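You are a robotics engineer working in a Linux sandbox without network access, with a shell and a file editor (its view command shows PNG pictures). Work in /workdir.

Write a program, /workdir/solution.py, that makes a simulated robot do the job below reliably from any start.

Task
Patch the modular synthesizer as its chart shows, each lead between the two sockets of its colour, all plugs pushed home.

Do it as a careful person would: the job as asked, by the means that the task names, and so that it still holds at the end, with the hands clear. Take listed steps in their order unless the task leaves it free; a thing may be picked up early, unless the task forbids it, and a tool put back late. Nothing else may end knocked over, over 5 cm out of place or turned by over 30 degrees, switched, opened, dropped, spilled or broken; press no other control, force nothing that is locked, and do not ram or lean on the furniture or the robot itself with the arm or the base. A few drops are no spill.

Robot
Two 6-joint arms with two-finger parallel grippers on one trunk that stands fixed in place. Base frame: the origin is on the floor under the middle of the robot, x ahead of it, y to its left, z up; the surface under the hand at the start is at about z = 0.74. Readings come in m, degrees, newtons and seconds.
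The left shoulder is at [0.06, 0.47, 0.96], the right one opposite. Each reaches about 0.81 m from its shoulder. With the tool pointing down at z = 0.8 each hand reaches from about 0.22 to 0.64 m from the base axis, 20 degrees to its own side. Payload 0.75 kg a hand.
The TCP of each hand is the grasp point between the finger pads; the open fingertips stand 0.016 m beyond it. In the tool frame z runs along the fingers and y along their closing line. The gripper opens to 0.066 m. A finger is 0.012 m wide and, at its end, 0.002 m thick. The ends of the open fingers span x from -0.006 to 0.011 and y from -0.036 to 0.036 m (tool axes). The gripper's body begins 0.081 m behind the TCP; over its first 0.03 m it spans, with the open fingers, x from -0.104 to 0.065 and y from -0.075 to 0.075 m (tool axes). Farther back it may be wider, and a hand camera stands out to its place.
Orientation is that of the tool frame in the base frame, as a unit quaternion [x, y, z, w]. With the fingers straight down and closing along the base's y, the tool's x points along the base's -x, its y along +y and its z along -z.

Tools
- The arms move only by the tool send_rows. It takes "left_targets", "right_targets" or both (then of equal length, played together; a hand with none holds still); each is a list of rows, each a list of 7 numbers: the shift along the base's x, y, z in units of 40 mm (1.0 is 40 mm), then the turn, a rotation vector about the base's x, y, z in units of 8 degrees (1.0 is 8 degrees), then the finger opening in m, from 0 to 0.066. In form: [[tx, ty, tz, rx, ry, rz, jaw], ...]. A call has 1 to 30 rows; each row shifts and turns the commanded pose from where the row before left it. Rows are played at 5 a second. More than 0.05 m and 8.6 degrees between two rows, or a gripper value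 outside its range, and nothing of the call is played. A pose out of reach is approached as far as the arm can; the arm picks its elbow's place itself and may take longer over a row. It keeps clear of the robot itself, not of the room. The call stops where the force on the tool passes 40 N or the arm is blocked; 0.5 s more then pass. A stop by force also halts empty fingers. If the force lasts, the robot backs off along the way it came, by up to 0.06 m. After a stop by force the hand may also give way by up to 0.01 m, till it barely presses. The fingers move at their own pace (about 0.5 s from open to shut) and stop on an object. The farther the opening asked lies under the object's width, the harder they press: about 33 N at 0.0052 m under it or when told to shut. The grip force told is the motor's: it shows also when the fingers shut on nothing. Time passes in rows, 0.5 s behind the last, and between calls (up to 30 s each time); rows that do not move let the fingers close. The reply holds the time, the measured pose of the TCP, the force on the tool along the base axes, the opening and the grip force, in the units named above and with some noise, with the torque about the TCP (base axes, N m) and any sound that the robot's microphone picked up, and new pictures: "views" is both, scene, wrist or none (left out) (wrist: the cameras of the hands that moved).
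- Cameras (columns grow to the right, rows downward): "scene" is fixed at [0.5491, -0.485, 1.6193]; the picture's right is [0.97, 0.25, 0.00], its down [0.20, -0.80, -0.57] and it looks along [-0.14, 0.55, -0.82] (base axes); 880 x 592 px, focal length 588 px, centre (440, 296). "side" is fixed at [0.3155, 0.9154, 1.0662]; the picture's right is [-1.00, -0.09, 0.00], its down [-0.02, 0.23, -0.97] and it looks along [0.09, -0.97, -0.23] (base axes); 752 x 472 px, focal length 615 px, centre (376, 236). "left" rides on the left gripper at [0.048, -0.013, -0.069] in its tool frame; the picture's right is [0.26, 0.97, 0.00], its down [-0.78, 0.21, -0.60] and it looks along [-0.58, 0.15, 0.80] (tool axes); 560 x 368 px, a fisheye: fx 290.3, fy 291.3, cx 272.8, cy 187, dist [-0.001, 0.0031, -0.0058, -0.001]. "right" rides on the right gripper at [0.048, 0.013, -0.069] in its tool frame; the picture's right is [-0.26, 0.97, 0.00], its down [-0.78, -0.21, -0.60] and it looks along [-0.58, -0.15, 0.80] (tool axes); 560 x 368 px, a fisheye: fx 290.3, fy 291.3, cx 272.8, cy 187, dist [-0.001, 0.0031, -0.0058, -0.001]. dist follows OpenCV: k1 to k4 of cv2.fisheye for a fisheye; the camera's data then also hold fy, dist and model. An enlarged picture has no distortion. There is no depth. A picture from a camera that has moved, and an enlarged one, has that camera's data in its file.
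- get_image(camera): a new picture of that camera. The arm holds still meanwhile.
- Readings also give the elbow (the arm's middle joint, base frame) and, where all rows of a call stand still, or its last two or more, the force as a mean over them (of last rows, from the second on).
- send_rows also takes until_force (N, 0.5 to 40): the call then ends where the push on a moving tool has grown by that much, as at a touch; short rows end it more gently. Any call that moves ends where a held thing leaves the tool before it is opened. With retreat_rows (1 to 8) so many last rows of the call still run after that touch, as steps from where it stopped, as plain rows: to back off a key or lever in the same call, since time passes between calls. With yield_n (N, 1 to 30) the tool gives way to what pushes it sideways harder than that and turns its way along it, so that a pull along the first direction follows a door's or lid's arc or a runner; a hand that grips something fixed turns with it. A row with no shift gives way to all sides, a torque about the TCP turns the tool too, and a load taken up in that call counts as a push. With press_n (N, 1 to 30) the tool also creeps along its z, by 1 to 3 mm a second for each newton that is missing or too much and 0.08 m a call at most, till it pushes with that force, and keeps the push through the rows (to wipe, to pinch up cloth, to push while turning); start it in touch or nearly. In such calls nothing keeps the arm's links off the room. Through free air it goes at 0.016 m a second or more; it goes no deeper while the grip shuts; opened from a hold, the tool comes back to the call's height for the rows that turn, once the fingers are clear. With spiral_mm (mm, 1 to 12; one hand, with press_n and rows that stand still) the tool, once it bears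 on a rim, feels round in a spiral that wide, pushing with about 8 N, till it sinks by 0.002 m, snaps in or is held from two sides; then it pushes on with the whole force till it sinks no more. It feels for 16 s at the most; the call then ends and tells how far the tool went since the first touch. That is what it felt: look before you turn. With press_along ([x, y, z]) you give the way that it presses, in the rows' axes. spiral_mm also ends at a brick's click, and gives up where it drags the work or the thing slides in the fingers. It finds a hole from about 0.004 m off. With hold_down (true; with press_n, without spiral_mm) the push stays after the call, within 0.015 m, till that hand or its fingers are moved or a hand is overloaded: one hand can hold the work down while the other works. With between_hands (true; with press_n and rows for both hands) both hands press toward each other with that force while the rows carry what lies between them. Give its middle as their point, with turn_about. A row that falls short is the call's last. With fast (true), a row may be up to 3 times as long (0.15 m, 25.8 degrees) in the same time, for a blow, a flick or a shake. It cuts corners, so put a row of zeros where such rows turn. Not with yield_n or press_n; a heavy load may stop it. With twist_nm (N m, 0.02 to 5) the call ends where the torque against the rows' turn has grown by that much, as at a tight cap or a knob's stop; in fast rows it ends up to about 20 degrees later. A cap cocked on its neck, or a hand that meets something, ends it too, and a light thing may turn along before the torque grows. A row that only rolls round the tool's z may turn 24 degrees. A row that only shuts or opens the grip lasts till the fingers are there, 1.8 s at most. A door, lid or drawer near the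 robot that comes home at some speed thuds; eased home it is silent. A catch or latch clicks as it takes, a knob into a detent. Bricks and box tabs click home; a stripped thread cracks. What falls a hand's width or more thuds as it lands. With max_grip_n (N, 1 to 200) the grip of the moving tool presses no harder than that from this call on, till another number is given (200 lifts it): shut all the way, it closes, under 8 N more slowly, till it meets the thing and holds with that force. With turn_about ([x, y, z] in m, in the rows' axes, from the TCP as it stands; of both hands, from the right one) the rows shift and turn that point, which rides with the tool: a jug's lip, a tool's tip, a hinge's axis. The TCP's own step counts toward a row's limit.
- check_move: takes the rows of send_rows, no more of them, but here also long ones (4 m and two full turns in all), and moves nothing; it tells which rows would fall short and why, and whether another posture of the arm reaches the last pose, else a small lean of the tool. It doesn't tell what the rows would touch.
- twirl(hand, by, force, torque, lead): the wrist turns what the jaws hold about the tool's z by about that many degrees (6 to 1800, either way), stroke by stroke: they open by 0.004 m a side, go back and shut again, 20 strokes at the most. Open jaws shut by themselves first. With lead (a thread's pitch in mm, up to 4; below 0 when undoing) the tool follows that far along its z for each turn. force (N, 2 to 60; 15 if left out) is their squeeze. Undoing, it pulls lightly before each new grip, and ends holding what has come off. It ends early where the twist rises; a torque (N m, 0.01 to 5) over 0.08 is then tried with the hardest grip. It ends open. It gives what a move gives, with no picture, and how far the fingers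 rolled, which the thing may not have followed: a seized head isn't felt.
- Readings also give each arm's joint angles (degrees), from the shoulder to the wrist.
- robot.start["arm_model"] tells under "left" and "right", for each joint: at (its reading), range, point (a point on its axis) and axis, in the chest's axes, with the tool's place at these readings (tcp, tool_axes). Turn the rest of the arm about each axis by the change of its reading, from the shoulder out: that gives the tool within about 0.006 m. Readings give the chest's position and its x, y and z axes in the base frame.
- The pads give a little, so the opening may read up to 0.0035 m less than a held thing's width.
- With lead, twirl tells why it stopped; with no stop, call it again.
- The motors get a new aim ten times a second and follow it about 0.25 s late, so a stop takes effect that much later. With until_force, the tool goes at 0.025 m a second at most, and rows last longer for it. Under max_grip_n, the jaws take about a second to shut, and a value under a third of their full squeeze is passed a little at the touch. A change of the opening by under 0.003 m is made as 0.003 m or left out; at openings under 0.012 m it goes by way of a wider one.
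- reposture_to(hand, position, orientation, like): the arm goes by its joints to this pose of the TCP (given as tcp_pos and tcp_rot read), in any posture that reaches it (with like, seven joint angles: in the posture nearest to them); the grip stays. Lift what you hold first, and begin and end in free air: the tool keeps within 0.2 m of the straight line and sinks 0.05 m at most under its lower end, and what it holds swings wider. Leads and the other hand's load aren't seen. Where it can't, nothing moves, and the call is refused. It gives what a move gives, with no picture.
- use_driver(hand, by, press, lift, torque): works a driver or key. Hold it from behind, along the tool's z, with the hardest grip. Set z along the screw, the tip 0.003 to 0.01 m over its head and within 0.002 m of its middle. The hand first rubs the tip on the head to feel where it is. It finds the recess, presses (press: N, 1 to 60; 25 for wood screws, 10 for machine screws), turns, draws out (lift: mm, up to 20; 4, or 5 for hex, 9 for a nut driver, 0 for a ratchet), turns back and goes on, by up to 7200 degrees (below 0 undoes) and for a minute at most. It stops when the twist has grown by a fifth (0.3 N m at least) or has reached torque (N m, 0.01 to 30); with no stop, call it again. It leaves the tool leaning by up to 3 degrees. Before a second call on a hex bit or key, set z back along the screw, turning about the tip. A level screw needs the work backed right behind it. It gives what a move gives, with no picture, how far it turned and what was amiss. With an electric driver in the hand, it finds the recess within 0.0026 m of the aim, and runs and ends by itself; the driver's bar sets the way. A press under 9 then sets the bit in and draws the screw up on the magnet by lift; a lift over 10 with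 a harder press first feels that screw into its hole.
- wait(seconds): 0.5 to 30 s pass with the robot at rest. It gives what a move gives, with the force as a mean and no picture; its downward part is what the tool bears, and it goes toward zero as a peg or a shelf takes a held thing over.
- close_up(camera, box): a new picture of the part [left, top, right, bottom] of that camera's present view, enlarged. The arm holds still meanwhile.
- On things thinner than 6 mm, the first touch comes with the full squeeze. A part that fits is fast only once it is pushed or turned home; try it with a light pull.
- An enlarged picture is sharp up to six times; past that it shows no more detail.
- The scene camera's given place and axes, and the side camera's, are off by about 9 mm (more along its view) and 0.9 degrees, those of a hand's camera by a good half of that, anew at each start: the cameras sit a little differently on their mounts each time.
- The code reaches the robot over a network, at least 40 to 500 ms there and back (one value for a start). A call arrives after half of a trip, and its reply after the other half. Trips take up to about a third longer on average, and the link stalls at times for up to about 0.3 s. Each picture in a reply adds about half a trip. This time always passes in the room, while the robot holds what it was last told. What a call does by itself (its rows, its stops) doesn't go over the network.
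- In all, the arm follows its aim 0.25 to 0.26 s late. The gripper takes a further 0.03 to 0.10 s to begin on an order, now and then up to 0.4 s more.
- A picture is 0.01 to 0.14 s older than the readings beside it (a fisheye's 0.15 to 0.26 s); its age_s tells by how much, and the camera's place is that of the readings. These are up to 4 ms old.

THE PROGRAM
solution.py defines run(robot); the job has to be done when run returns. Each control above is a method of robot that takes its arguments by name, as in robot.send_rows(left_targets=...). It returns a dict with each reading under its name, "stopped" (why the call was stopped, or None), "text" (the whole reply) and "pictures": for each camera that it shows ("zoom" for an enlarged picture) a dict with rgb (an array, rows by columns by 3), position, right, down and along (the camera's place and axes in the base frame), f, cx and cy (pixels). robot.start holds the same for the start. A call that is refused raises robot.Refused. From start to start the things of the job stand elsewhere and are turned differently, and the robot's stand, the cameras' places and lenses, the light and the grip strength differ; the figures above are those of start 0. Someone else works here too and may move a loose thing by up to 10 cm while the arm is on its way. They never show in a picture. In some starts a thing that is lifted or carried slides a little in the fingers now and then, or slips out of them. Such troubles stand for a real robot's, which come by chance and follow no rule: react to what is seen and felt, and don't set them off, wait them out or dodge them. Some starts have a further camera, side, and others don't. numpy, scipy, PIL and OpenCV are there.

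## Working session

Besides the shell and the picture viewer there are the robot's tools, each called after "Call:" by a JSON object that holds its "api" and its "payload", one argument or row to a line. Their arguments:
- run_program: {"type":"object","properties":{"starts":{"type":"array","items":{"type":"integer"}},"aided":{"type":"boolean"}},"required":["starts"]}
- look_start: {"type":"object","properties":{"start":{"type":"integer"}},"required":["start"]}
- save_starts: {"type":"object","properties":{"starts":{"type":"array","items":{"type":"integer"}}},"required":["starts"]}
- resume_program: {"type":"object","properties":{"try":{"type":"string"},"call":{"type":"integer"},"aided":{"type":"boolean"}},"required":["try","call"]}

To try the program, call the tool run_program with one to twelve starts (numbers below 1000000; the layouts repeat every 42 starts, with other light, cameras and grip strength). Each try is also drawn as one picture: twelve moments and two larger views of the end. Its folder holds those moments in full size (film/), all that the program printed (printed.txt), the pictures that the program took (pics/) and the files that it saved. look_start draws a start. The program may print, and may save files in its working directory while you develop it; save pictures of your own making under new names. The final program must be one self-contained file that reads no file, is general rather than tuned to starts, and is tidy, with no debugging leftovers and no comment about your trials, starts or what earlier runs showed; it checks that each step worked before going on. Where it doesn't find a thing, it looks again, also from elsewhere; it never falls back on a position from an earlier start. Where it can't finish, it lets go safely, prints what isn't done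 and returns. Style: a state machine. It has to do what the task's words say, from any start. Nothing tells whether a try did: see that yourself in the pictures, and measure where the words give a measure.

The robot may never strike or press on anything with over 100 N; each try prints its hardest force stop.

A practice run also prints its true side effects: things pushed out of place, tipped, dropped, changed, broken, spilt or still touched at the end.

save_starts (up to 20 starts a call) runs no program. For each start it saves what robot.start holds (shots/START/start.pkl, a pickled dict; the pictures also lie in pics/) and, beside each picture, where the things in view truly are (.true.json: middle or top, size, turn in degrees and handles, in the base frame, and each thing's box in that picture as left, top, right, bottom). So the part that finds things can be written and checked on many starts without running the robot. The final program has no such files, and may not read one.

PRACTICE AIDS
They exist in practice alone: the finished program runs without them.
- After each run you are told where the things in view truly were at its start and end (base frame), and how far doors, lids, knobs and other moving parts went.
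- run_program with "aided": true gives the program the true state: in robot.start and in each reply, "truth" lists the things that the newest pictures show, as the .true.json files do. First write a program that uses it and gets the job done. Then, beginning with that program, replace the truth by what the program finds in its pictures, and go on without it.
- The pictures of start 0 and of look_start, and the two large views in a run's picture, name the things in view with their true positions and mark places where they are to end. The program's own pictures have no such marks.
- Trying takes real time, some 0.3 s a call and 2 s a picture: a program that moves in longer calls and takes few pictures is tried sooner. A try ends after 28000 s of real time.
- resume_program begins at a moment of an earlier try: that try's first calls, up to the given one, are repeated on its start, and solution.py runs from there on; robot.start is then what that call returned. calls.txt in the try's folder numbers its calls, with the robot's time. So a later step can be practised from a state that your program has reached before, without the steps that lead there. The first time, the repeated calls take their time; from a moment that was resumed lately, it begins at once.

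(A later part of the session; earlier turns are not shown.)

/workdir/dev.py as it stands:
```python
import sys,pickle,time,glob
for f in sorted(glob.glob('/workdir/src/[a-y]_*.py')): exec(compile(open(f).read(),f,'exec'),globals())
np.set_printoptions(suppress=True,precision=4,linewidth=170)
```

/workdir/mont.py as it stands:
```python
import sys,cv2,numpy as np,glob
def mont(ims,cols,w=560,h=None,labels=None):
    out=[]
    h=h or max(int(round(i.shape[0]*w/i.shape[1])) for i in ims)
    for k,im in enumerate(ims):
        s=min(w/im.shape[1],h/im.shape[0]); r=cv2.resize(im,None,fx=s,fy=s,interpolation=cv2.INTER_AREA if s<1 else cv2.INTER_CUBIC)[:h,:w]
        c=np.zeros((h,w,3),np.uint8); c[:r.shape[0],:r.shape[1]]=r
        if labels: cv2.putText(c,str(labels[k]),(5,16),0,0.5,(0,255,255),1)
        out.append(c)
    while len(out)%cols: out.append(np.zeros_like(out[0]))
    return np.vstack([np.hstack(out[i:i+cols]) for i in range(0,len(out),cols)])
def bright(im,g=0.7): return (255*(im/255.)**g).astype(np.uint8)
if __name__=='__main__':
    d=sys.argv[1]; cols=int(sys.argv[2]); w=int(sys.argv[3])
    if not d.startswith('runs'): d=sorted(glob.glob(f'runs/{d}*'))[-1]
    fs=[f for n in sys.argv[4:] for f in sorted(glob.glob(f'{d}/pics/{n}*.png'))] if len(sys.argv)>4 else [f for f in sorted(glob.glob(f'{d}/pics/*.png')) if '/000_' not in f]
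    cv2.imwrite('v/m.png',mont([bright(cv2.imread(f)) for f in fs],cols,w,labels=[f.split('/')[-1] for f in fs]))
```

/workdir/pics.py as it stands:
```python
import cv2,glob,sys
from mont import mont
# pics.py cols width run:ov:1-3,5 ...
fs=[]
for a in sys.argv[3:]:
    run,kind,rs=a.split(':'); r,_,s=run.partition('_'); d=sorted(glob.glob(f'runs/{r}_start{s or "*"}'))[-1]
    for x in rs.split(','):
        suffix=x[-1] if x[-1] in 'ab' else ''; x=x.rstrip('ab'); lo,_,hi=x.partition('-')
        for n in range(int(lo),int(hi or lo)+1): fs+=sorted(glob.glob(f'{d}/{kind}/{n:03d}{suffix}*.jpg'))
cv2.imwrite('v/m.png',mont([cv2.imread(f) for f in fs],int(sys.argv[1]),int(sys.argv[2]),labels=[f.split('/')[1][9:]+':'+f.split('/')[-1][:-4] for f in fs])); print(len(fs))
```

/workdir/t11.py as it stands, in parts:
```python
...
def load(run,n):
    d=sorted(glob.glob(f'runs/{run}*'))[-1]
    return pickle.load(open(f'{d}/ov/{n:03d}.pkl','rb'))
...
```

View /workdir/v/m.png

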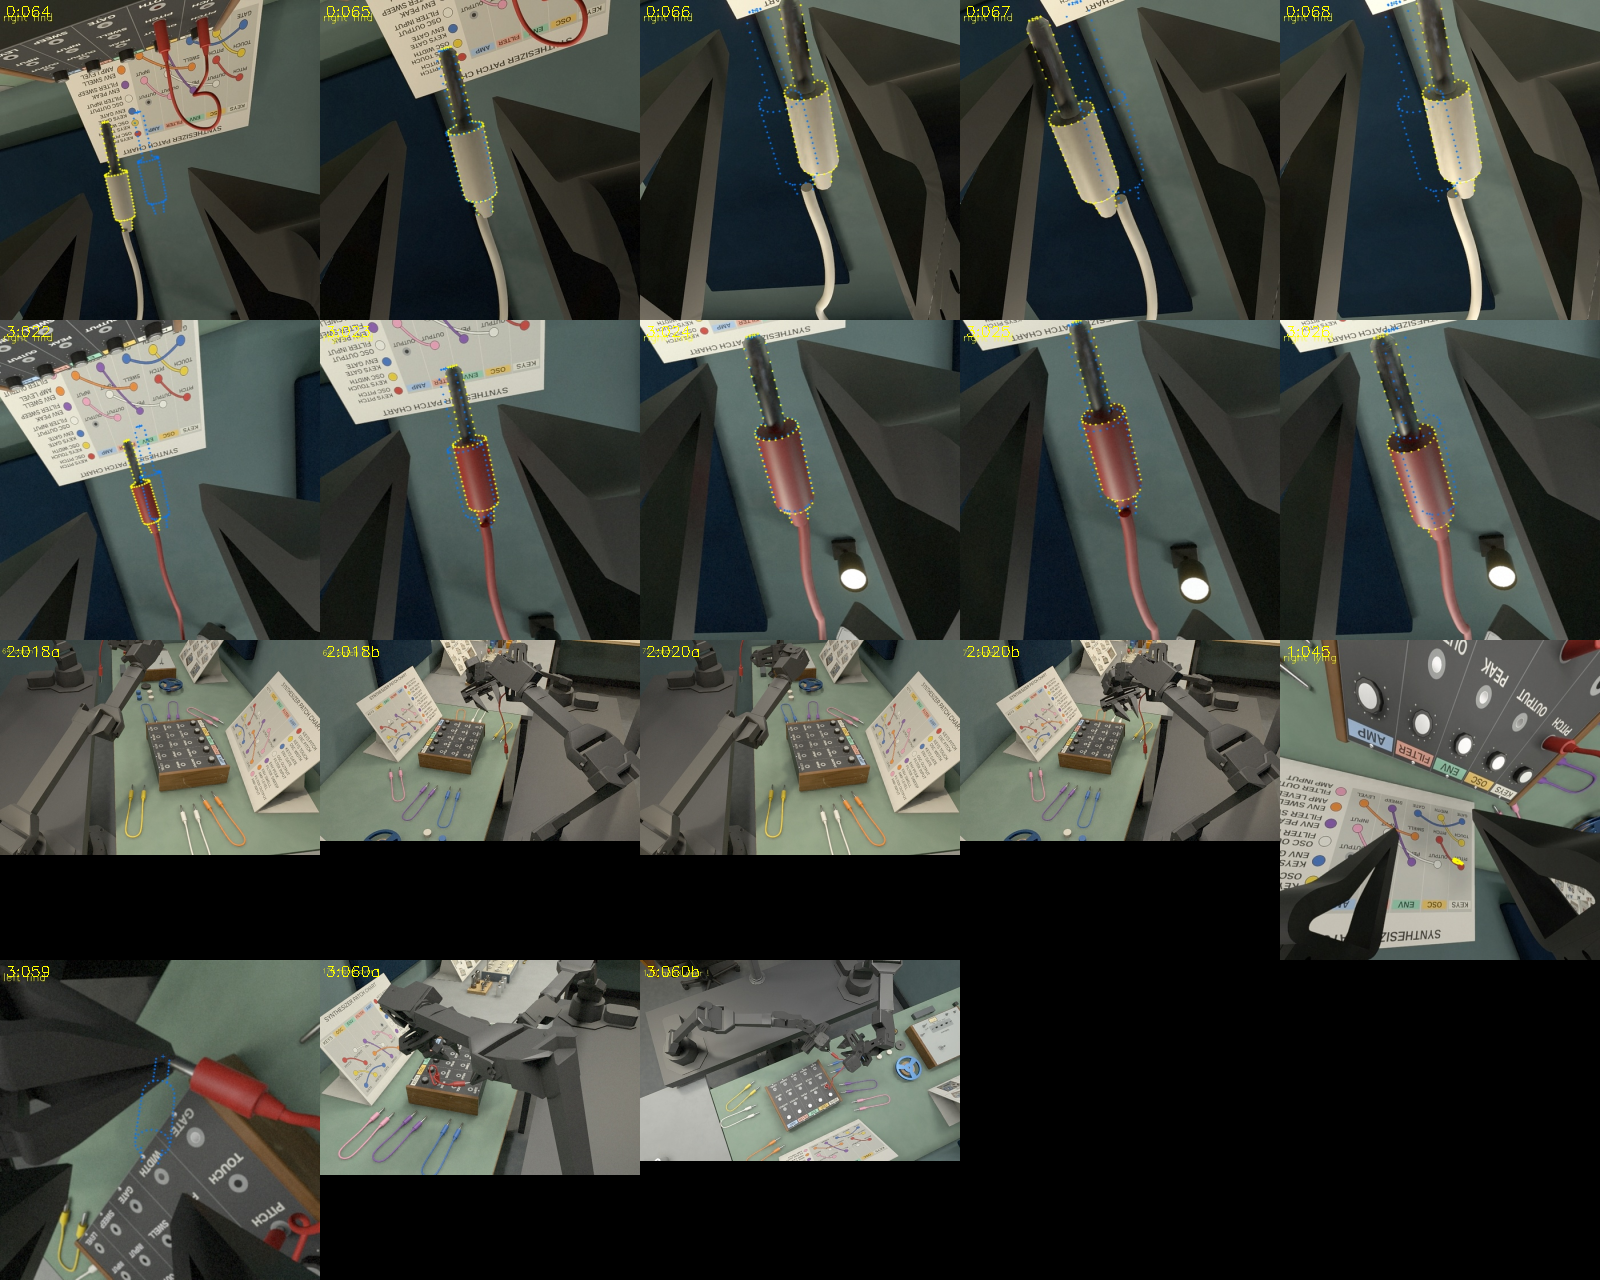

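```bash
cd /workdir && cat > calls.py <<'E'
from dev import *
import sys
L=pickle.load(open(glob.glob(f'runs/{sys.argv[1]}/log.pkl')[0],'rb'))
for n,name,k,r in L:
    if int(sys.argv[2])<=n<=int(sys.argv[3]) and 'clock' in r and name!='close_up':
        print(n,name,r['clock'],{a[0]:len(v) for a,v in k.items() if a.endswith('targets')},(r['stopped'] or '')[:50],r['text'].split('clock')[0][:200].strip(),r.get('heard',''),[(a,b) for a,b in r.items() if not a.startswith(('left','right','chest','stopped')) and a not in('text','clock','heard')])
        for h in HANDS:
            if h+'_targets' in k or len(sys.argv)>4: print('    ',h[0],r[h+'_tcp_pos'],[round(a) for a in r[h+'_joint angles']],r[h+'_contact_force'],r[h+'_width'])
E
python calls.py 022_start2 60 73 | cut -c1-400; python mont.py runs/022_start1 4 350 $(ls runs/022_start1/pics | grep zoom.png | sed -n 5,12p | cut -c1-3)
```

```text
61 send_rows 112.3 {'r': 18, 'l': 18}    []
     l [0.355, 0.187, 1.0564] [27, -5, 0, 106, 42, 62, 36] [-8.0, 4.9, 0.0] 0.0126
     r [0.3405, 0.1524, 1.0348] [66, 58, 0, 9, 0, 76, 0] [-3.3, -3.3, -10.2] 0.0398
62 send_rows 117.2 {'r': 21, 'l': 21}    []
     l [0.1763, 0.154, 1.2278] [43, -25, 0, 102, 52, 73, 35] [1.7, -1.9, -0.2] 0.0125
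     r [0.2907, 0.1439, 1.1167] [53, 64, 0, 3, 70, 80, -41] [9.4, 13.3, 4.2] 0.0398
63 wait 119.9 {}    []
67 send_rows 122.0 {'r': 1}    []
     r [0.2909, 0.1436, 1.1173] [53, 64, 0, 3, 71, 80, -41] [10.1, 14.2, 4.9] 0.0258
68 send_rows 123.7 {'r': 5}    []
     r [0.2988, 0.1377, 1.1236] [52, 63, 0, 3, 73, 80, -41] [9.2, 12.1, 1.6] 0.0258
69 send_rows 126.9 {'r': 12}    []
     r [0.2965, 0.1297, 1.0916] [51, 66, 0, 3, 76, 84, -55] [16.8, 21.9, 10.6] 0.0398
70 wait 129.6 {}    []
72 send_rows 133.0 {'r': 9} stopped in row 9 (right hand): the arm was blocked   [('stops so far', 1)]
     r [0.2914, 0.132, 1.0721] [52, 68, 0, 3, 74, 86, -59] [5.1, 6.2, 2.4] 0.0298
```

View /workdir/v/m.png

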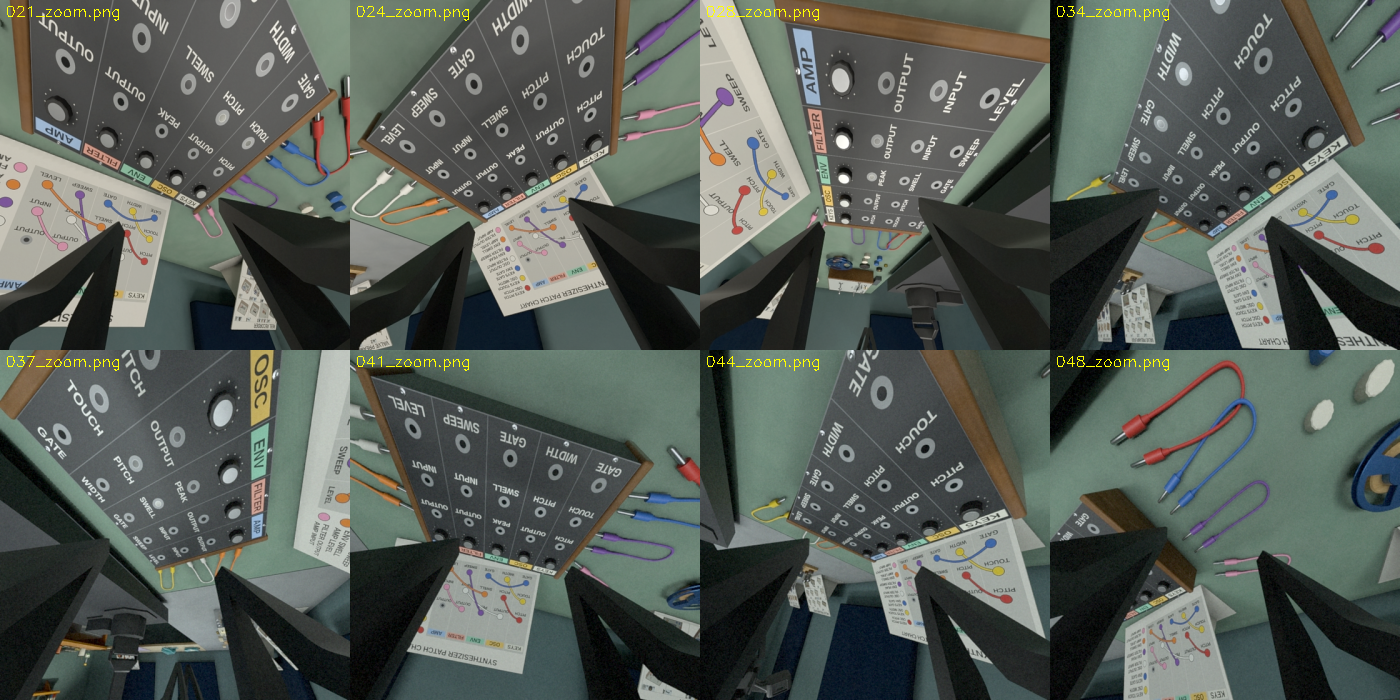

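```bash
cd /workdir && python calls.py 022_start3 96 114 both | cut -c1-260; python pics.py 4 400 022_3:ov:31,43 022_3:pk:38,51,57
```

```text
97 send_rows 155.4 {'r': 3}    []
     l [0.2482, 0.0132, 1.2448] [46, 4, 0, 87, 89, 67, 18] [-0.8, 1.3, -0.8] 0.0125
     r [0.2865, 0.0436, 0.9563] [86, 45, 0, 67, -72, 84, 106] [0.5, 9.6, 0.2] 0.0298
99 send_rows 156.8 {'r': 2}    []
     l [0.2482, 0.0132, 1.2448] [46, 4, 0, 87, 89, 67, 18] [-0.8, 2.0, -1.3] 0.0125
     r [0.2862, 0.0433, 0.9558] [86, 45, 0, 67, -72, 84, 106] [0.5, -1.1, 0.3] 0.0048
100 send_rows 162.2 {'l': 18, 'r': 18}    []
     l [0.3795, 0.0074, 1.0737] [43, 21, 0, 71, 43, 64, 5] [1.1, -1.4, 2.2] 0.0125
     r [0.2449, 0.0323, 0.9435] [88, 43, 0, 65, -58, 87, 101] [-0.5, -11.5, -0.9] 0.0048
101 send_rows 166.3 {'l': 18, 'r': 18}    []
     l [0.4661, 0.0729, 0.9198] [42, 31, 0, 75, 9, 52, -19] [0.6, -5.0, 5.1] 0.0125
     r [0.3464, -0.0395, 0.9071] [71, 39, 0, 70, -43, 81, 81] [6.8, 19.2, -3.8] 0.005
103 send_rows 167.9 {'l': 4}    []
     l [0.4768, 0.0739, 0.8957] [42, 33, 0, 76, 6, 48, -17] [-0.9, -5.3, 5.3] 0.0125
     r [0.3465, -0.0386, 0.9069] [71, 39, 0, 70, -43, 81, 81] [7.1, 17.8, -4.4] 0.0053
105 send_rows 169.3 {'l': 3}    []
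     l [0.479, 0.0773, 0.8823] [42, 34, 0, 77, 6, 46, -17] [-1.0, -5.5, 4.6] 0.0125
     r [0.345, -0.0375, 0.9069] [72, 39, 0, 70, -42, 81, 81] [6.5, 17.3, -5.0] 0.0055
107 send_rows 170.7 {'l': 3}    []
     l [0.479, 0.0789, 0.8809] [41, 34, 0, 78, 6, 46, -17] [2.6, -9.5, 2.0] 0.0125
     r [0.345, -0.0376, 0.9071] [72, 39, 0, 70, -42, 80, 81] [6.2, 16.4, -4.3] 0.0055
109 send_rows 172.1 {'l': 3}    []
     l [0.4795, 0.0791, 0.8815] [41, 34, 0, 78, 6, 46, -17] [-7.6, -0.3, 0.3] 0.0125
     r [0.345, -0.0377, 0.9073] [72, 39, 0, 70, -42, 81, 81] [6.1, 14.9, -4.6] 0.0055
111 send_rows 173.4 {'l': 3}    []
     l [0.4804, 0.0788, 0.8821] [41, 34, 0, 78, 6, 46, -18] [-1.9, -5.4, 1.7] 0.0125
     r [0.3453, -0.0376, 0.9074] [72, 39, 0, 70, -42, 81, 81] [6.0, 14.4, -4.6] 0.0055
113 send_rows 180.8 {'l': 15} stopped in row 15 (right hand): the held thing lef  thud [('the left tool went since the first touch', [-0.0017, 0.0032, -0.0011])]
     l [0.4817, 0.0796, 0.8747] [41, 34, 0, 80, 7, 41, -18] [0.4, -0.6, 1.6] 0.0125
     r [0.3466, -0.0402, 0.9085] [71, 39, 0, 71, -42, 81, 82] [0.0, -0.5, 0.2] 0.0
8
```

View /workdir/v/m.png

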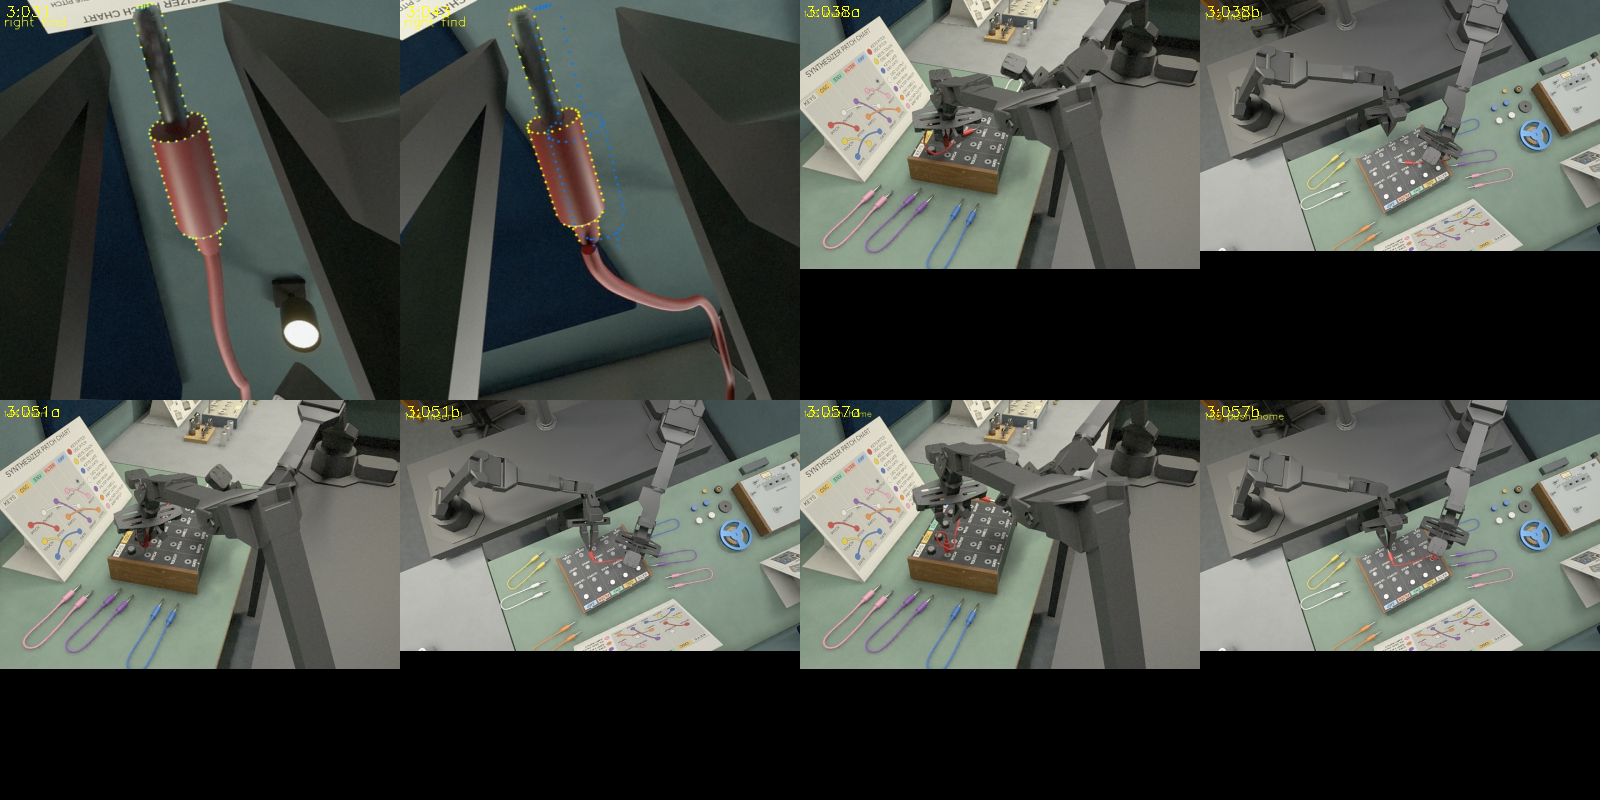

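```bash
cd /workdir && ls && wc -l src/*.py && cat src/a_base.py src/b_arm.py src/c_motion.py
```

```text
__pycache__
calls.py
dbg.py
dev.py
devlog.py
exp.py
lib.py
mont.py
ov.py
pics
pics.py
pk2.py
runs
shots
solution.py
src
src_c3
src_old
start0
t1.py
t10.py
t11.py
t12.py
t13.py
t14.py
t15.py
t16.py
t17.py
t2.py
t3.py
t4.py
t5.py
t6.py
t7.py
t8.py
t9.py
v
vis.py
  177 src/a_base.py
   52 src/b_arm.py
  182 src/c_motion.py
  101 src/e_sight.py
  199 src/f_plug.py
  129 src/g_panel.py
  168 src/h_room.py
  190 src/i_plans.py
  333 src/j_job.py
 1531 total
import functools
import itertools
import math

import cv2
import numpy as np
from scipy import ndimage
from scipy.optimize import least_squares
from scipy.spatial.transform import Rotation

HANDS = ("left", "right")
SIDE = {"left": 1, "right": -1}
OTHER = {"left": "right", "right": "left"}
UP = np.array([0.0, 0.0, 1.0])
CHANCE = np.random.default_rng(1)


def vec(*values):
    return np.array(values, float)


def norm(v):
    return float(np.linalg.norm(v))


def length(v):
    return np.linalg.norm(v, axis=-1)


def over(x):
    return np.maximum(x, 0)


def ramp(x, low, high):
    return np.clip((x - low) / (high - low), 0, 1)


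def unit(v):
    return v / np.maximum(np.linalg.norm(v, axis=-1, keepdims=True), 1e-12)


def turn(rotvec):
    return Rotation.from_rotvec(rotvec).as_matrix()


def rotvec_of(matrix):
    return Rotation.from_matrix(matrix).as_rotvec()


def rot_about(axis, angle):
    """Rotation matrices about one coordinate axis, for an angle or an array of angles."""
    i, j = (axis + 1) % 3, (axis + 2) % 3
    matrix = np.zeros(np.shape(angle) + (3, 3))
    matrix[..., axis, axis] = 1
    matrix[..., i, i] = matrix[..., j, j] = np.cos(angle)
    matrix[..., j, i] = np.sin(angle)
    matrix[..., i, j] = -matrix[..., j, i]
    return matrix


rot_x, rot_y, rot_z = (functools.partial(rot_about, axis) for axis in range(3))


def turn_onto(a, b):
    """The smallest rotation that takes direction a to direction b."""
    axis = np.cross(a, b)
    return turn(unit(axis) * math.atan2(norm(axis), a @ b))


def degrees_between(a, b):
    return math.degrees(math.atan2(norm(np.cross(a, b)), a @ b))


def compass(heading):
    return vec(math.cos(math.radians(heading)), math.sin(math.radians(heading)), 0)


def heading_of(v):
    return math.degrees(math.atan2(v[1], v[0]))


def tool(heading, tilt=0.0):
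    """Tool axes with the fingers tilted from straight down toward the heading, the camera behind."""
    return rot_z(np.radians(heading)) @ rot_y(math.pi - np.radians(tilt))


class Pose:
    """A rigid frame, or an array of them: origin p and axes R."""

    def __init__(self, p, R):
        self.p, self.R = np.array(p, float), np.array(R, float)

    def __matmul__(self, other):
        return Pose(self.p + (self.R @ other.p[..., None])[..., 0], self.R @ other.R)

    def __getitem__(self, index):
        return Pose(self.p[index], self.R[index])

    @property
    def z(self):
        return self.R[..., 2]

    def inverse(self):
        back = np.swapaxes(self.R, -1, -2)
        return Pose(-(back @ self.p[..., None])[..., 0], back)

    def ahead(self, distance):
        """The same frame moved along its own z."""
        return Pose(self.p + np.asarray(distance)[..., None] * self.z, self.R)

    def world(self, points):
        return np.asarray(points) @ self.R.T + self.p

    def spread(self, points):
        """A list of points placed in each of an array of frames."""
        return points @ np.swapaxes(self.R, -1, -2) + self.p[..., None, :]

    def local(self, points):
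        return (np.asarray(points) - self.p) @ self.R

    def shifted(self, by):
        return Pose(self.p + by, self.R)

    def toward(self, other, part):
        return Pose(self.p + part * (other.p - self.p), turn(part * rotvec_of(other.R @ self.R.T)) @ self.R)

    def gap(self, other):
        """Distance in m and angle in degrees to another pose."""
        return norm(other.p - self.p), math.degrees(norm(rotvec_of(other.R @ self.R.T)))


class Camera:
    """One picture with the geometry of the camera that took it."""

    def __init__(self, picture):
        u, _, vt = np.linalg.svd(np.array([picture["right"], picture["down"], picture["along"]], float).T)
        self.pose = Pose(picture["position"], u @ vt)
        self.focal = vec(picture["f"], picture.get("fy", picture["f"]))
        self.centre = vec(picture["cx"], picture["cy"])
        self.dist = picture["dist"] if picture.get("model") == "fisheye" else None
        self.rgb = np.ascontiguousarray(picture["rgb"])

    def project(self, points):
        c = self.pose.local(points)
        if self.dist is None:
            scale = 1 / np.maximum(c[..., 2], 1e-4)
        else:
            radius = np.hypot(c[..., 0], c[..., 1]) + 1e-12
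            angle = np.arctan2(radius, c[..., 2])
            scale = angle * np.polyval([*self.dist[::-1], 1], angle ** 2) / radius
        return c[..., :2] * scale[..., None] * self.focal + self.centre

    def rays(self, pixels):
        """View directions of the pixels of an undistorted picture."""
        xy = (np.asarray(pixels, float) - self.centre) / self.focal
        return unit(np.concatenate([xy, np.ones_like(xy[..., :1])], -1)) @ self.pose.R.T

    def sees(self, points, margin=2):
        uv = self.project(points)
        return np.all((uv > margin) & (uv < vec(*self.rgb.shape[1::-1]) - 1 - margin), -1)

    def sample(self, image, points):
        return pixels_at(image, self.project(points))


def pixels_at(image, uv):
    """Interpolated values of an image at any array of pixel positions, zero outside it."""
    flat = np.clip(uv.reshape(-1, 2), -9, 9999).astype(np.float32)
    padded = np.pad(flat, ((0, -len(flat) % 1024), (0, 0))).reshape(-1, 1024, 2)
    values = cv2.remap(image, padded, None, cv2.INTER_LINEAR).reshape(-1, *image.shape[2:])
    return values[:len(flat)].reshape(*uv.shape[:-1], *image.shape[2:])


def plane_points(pose, half_x, half_y, step):
    xs = np.arange(-round(half_x / step), round(half_x / step) + 1) * step
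    ys = np.arange(-round(half_y / step), round(half_y / step) + 1) * step
    return pose.p + xs[:, None, None] * pose.R[:, 0] + ys[None, :, None] * pose.R[:, 1]
class Arm:
    """Closed-form kinematics of one arm, for single postures or arrays of them."""

    UPPER, OFFSET, FORE, HAND = 0.3, 0.0595, 0.3, 0.2
    REAL_JOINTS = [0, 1, 3, 4, 5, 6]

    def __init__(self, start, name):
        model = start["arm_model"][name]
        self.shoulder = np.array(model["point"][1]) + start["chest position"]
        self.low, self.high = np.radians(model["range"])[self.REAL_JOINTS].T
        self.low[2], self.low[4] = math.radians(10), math.radians(8)  # elbow and wrist stay bent to one side
        self.sign = -SIDE[name]

    def links(self, q):
        """The elbow, the wrist and the tool's pose at these joint angles."""
        q = np.moveaxis(q, -1, 0)
        upper = rot_z(self.sign * q[0]) @ rot_y(q[1])
        fore = upper @ rot_y(q[2])
        axes = fore @ rot_z(self.sign * q[3]) @ rot_y(q[4]) @ rot_z(self.sign * q[5])
        elbow = self.shoulder + upper @ vec(self.OFFSET, 0, self.UPPER)
        wrist = elbow + self.FORE * fore[..., 2]
        return elbow, wrist, Pose(wrist, axes).ahead(self.HAND)

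    def forward(self, q):
        return self.links(q)[2]

    def posture(self, pose):
        """The joint angles for a pose. Out of reach, the elbow's angle goes on falling below its limit."""
        reach = pose.ahead(-self.HAND).p - self.shoulder
        upper, distance = math.hypot(self.UPPER, self.OFFSET), length(reach)
        swing = np.arctan2(reach[..., 1], reach[..., 0])
        crank = math.atan2(self.OFFSET, self.UPPER)
        bend = np.arccos(np.clip((distance ** 2 - upper ** 2 - self.FORE ** 2) / (2 * upper * self.FORE), -1, 1))
        lift = (np.arctan2(length(reach[..., :2]), reach[..., 2]) - crank
                - np.arctan2(self.FORE * np.sin(bend), upper + self.FORE * np.cos(bend)))
        W = np.swapaxes(rot_z(swing) @ rot_y(lift + bend + crank), -1, -2) @ pose.R
        return np.stack([self.sign * swing, lift, bend + crank - 10 * over(distance - upper - self.FORE),
                         self.sign * np.arctan2(W[..., 1, 2], W[..., 0, 2]), np.arccos(np.clip(W[..., 2, 2], -1, 1)),
                         self.sign * np.arctan2(W[..., 2, 1], -W[..., 2, 0])], -1)

    def spare(self, q):
        """How much farther from the shoulder the wrist could go."""
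        return math.hypot(self.UPPER, self.OFFSET) + self.FORE - length(self.links(q)[1] - self.shoulder)

    def torques(self, q, point, force):
        """The joints' torques that put a force on a point that rides with the tool."""
        moved = self.forward(q + 1e-6 * np.eye(6)).spread(self.forward(q).local(point)[None])[:, 0]
        return (moved - point) @ force / 1e-6

    def strain(self, q, margin=14):
        """By how many degrees the joints come nearer to their limits than the margin."""
        return over(margin - np.degrees(np.minimum(q - self.low, self.high - q))).sum(-1)
OPEN = 0.066


class Setback(Exception):
    """A step did not work; the state machine looks again and recovers."""


class Hand:
    """One arm with its readings, the slack in its joints and the plug that it holds."""

    DEAD_BAND = np.radians([0.17, 0.76, 0.42, 0.18, 0.2, 0.2])
    BREAKAWAY = np.radians([0.09, 0.13, 0.14, 0.22, 0.25, 0.25])
    STIFFNESS = vec(65, 255, 385, 80, 130, 35)

    def __init__(self, start, name):
        self.name, self.arm = name, Arm(start, name)
        self.offsets, self.slack, self.lens_shift = np.zeros(6), np.zeros(6), np.zeros(3)
        self.gains = np.ones(3, np.float32)
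        self.jaw = OPEN
        self.hold, self.held = None, None
        self.read(start)
        self.fisheye = Camera(start["pictures"][name])
        self.mount = self.pose.inverse() @ self.fisheye.pose

    def read(self, reply):
        self.width = reply[self.name + "_width"]
        self.force = np.array(reply[self.name + "_contact_force"])
        self.locate(Pose(reply[self.name + "_tcp_pos"], Rotation.from_quat(reply[self.name + "_tcp_rot"]).as_matrix()))

    def locate(self, told):
        """Take the tool's pose as the motors tell it, and correct it by the joints' offsets."""
        self.q = self.arm.posture(told) + self.offsets
        self.pose = self.arm.forward(self.q)

    @property
    def eye(self):
        return self.pose @ self.mount.shifted(self.lens_shift)

    @property
    def plug(self):
        return self.pose @ self.held

    def rows(self, path):
        """Rows that lead along the joint path; they cross each joint's dead band where it reverses."""
        slacks, slack = [self.slack], np.zeros(6)
        for change in np.diff([self.q, *path], axis=0):
            slack = np.clip(slack + change / self.BREAKAWAY, -1, 1)
            slacks.append(slack)
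        return self.steps(np.array([self.q, *path]) + np.array(slacks) * self.DEAD_BAND), slack

    def steps(self, aims):
        """Rows that take the motors' aim from each of these postures to the next."""
        poses = self.arm.forward(aims - self.offsets)
        turns = rotvec_of(poses.R[1:] @ np.swapaxes(poses.R[:-1], 1, 2))
        return np.c_[np.diff(poses.p, axis=0) / 0.04, np.degrees(turns) / 8, np.full(len(turns), self.jaw)]

    def still(self, count):
        return [[0] * 6 + [self.jaw]] * count

    def note_slack(self, before, goal, slack):
        """Work out where in its dead band each joint has come to rest."""
        moved = self.q - before
        left_over = slack + (goal - self.q) / self.DEAD_BAND
        if np.abs(moved).max() > math.radians(8):
            self.slack = slack
        else:
            trust = np.where(np.abs(moved) > self.BREAKAWAY, 0.55, 0.2)
            self.slack = left_over + trust * (np.clip(moved / self.BREAKAWAY, -1, 1) - left_over)


def eased(count):
    """Parts of a way for so many rows, with a gentle start and end."""
    t = np.arange(1, count + 1) / count
    return t if count < 4 else t - 0.8 * np.sin(math.tau * t) / math.tau


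def straight(hand, goal):
    """The joint route on which the tool goes straight to the goal."""
    distance, angle = hand.pose.gap(goal)
    parts = np.linspace(0, 1, 2 + int(max(distance / 0.015, angle / 4)))
    route = np.array([hand.arm.posture(hand.pose.toward(goal, part)) for part in parts])
    strain = hand.arm.strain(route, margin=3)
    if strain.max() > strain[0] + 0.5 or np.abs(np.diff(route, axis=0)).max() > 0.8:
        raise Setback(f"the {hand.name} hand cannot reach its aim")
    return route


class Rig:
    """Both arms and their cameras."""

    def __init__(self, robot):
        self.robot = robot
        self.hands = [Hand(robot.start, name) for name in HANDS]
        self.snaps = 0

    def take(self, reply):
        """Take in the readings of a reply."""
        self.snaps += "snap" in str(reply.get("heard"))
        for hand in self.hands:
            hand.read(reply)
        for hand in self.hands:
            if hand.hold and hand.width < 0.0025:
                hand.hold = None
                raise Setback(f"the plug slipped out of the {hand.name} hand")

    def send(self, rows, **options):
        """Play rows for one or both hands; only a call that feels its way may stop early."""
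        reply = self.robot.send_rows(**{hand.name + "_targets": targets for hand, targets in rows.items()}, **options)
        if reply["stopped"]:
            for hand in rows:
                hand.slack = np.zeros(6)
        self.take(reply)
        if reply["stopped"] and not options:
            raise Setback(reply["stopped"])

    def wait(self, seconds):
        self.take(self.robot.wait(seconds=seconds))

    def play(self, paths):
        """Go along joint paths of equal length, and let the arms come to rest."""
        plans = {hand: (hand.q, *hand.rows(path)) for hand, path in paths.items()}
        longest = np.max([np.maximum(length(rows[:, :3]) / 1.24, length(rows[:, 3:6]) / 1.07)
                          for _, rows, _ in plans.values()], axis=0)
        pieces = np.ceil(longest + 1e-9).astype(int)
        targets = {}
        for hand, (_, rows, _) in plans.items():
            rows[:, :6] /= pieces[:, None]
            targets[hand] = np.repeat(rows, pieces, axis=0).tolist() + hand.still(2)
        for first in range(0, pieces.sum() + 2, 30):
            self.send({hand: rows[first:first + 30] for hand, rows in targets.items()})
        for hand, (before, _, slack) in plans.items():
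            hand.note_slack(before, paths[hand][-1], slack)

    def follow(self, routes, speed=1.0):
        """Go along joint routes together, at an eased pace."""
        marks = {}
        for hand, route in routes.items():
            poses = hand.arm.forward(route)
            gaps = np.array([poses[i].gap(poses[i + 1]) for i in range(len(route) - 1)]) / (0.024, 4.4)
            swings = np.degrees(np.abs(np.diff(route, axis=0)).max(1)) / 7
            marks[hand] = np.r_[0, np.cumsum(np.maximum(gaps.max(1), swings) + 1e-6)] / speed
        total = math.ceil(max(mark[-1] for mark in marks.values()))
        legs = math.ceil(total / 26)
        for leg in range(legs):
            parts = (leg + eased(math.ceil(total / legs))) / legs
            self.play({hand: np.array([np.interp(parts * marks[hand][-1], marks[hand], joint) for joint in route.T]).T
                       for hand, route in routes.items()})

    def go(self, hand, goal, speed=1.0):
        """Move one tool straight to a pose."""
        self.follow({hand: straight(hand, goal)}, speed)

    def grip(self, hand, opening, rows=1):
        hand.jaw = opening
        self.send({hand: hand.still(rows)})

    def feel_down(self, hand):
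        """Lower the held plug till it bears, and feel round for the hole."""
        self.send({hand: hand.still(15)}, press_n=8, press_along=[0, 0, -1], spiral_mm=3)
        hand.slack = np.zeros(6)

    def push_down(self, hand, pose, force):
        """Push the held plug straight down from a pose: each joint aims beyond it by what that force bends it."""
        torques = hand.arm.torques(hand.q, hand.plug.p, -force * UP)
        aim = hand.arm.posture(pose) + torques / hand.STIFFNESS + 0.8 * np.clip(2 * torques, -1, 1) * hand.DEAD_BAND
        self.send({hand: hand.steps(np.linspace(hand.q + hand.slack * hand.DEAD_BAND, aim, 5)).tolist() + hand.still(2)})
        hand.slack = (aim - hand.q) / hand.DEAD_BAND

    def picture(self, hand, box):
        """An enlarged picture of a part of the hand's view, with the camera at its corrected place."""
        camera = Camera(self.robot.close_up(camera=hand.name, box=[int(edge) for edge in box])["pictures"]["zoom"])
        hand.locate(camera.pose @ hand.mount.inverse())
        camera.pose = hand.eye
        return camera

    def look(self, hand, point, radius):
        """An enlarged picture of what lies within a radius of a point."""
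        hand.fisheye.pose = hand.eye
        height, width = hand.fisheye.rgb.shape[:2]
        half = np.clip(hand.fisheye.focal[0] * math.atan2(radius, norm(point - hand.eye.p)), 45, 200)
        u, v = np.clip(hand.fisheye.project(point), 10, (width - 10, height - 10))
        return self.picture(hand, [max(u - half, 0), max(v - half, 0), min(u + half, width), min(v + half, height)])
```

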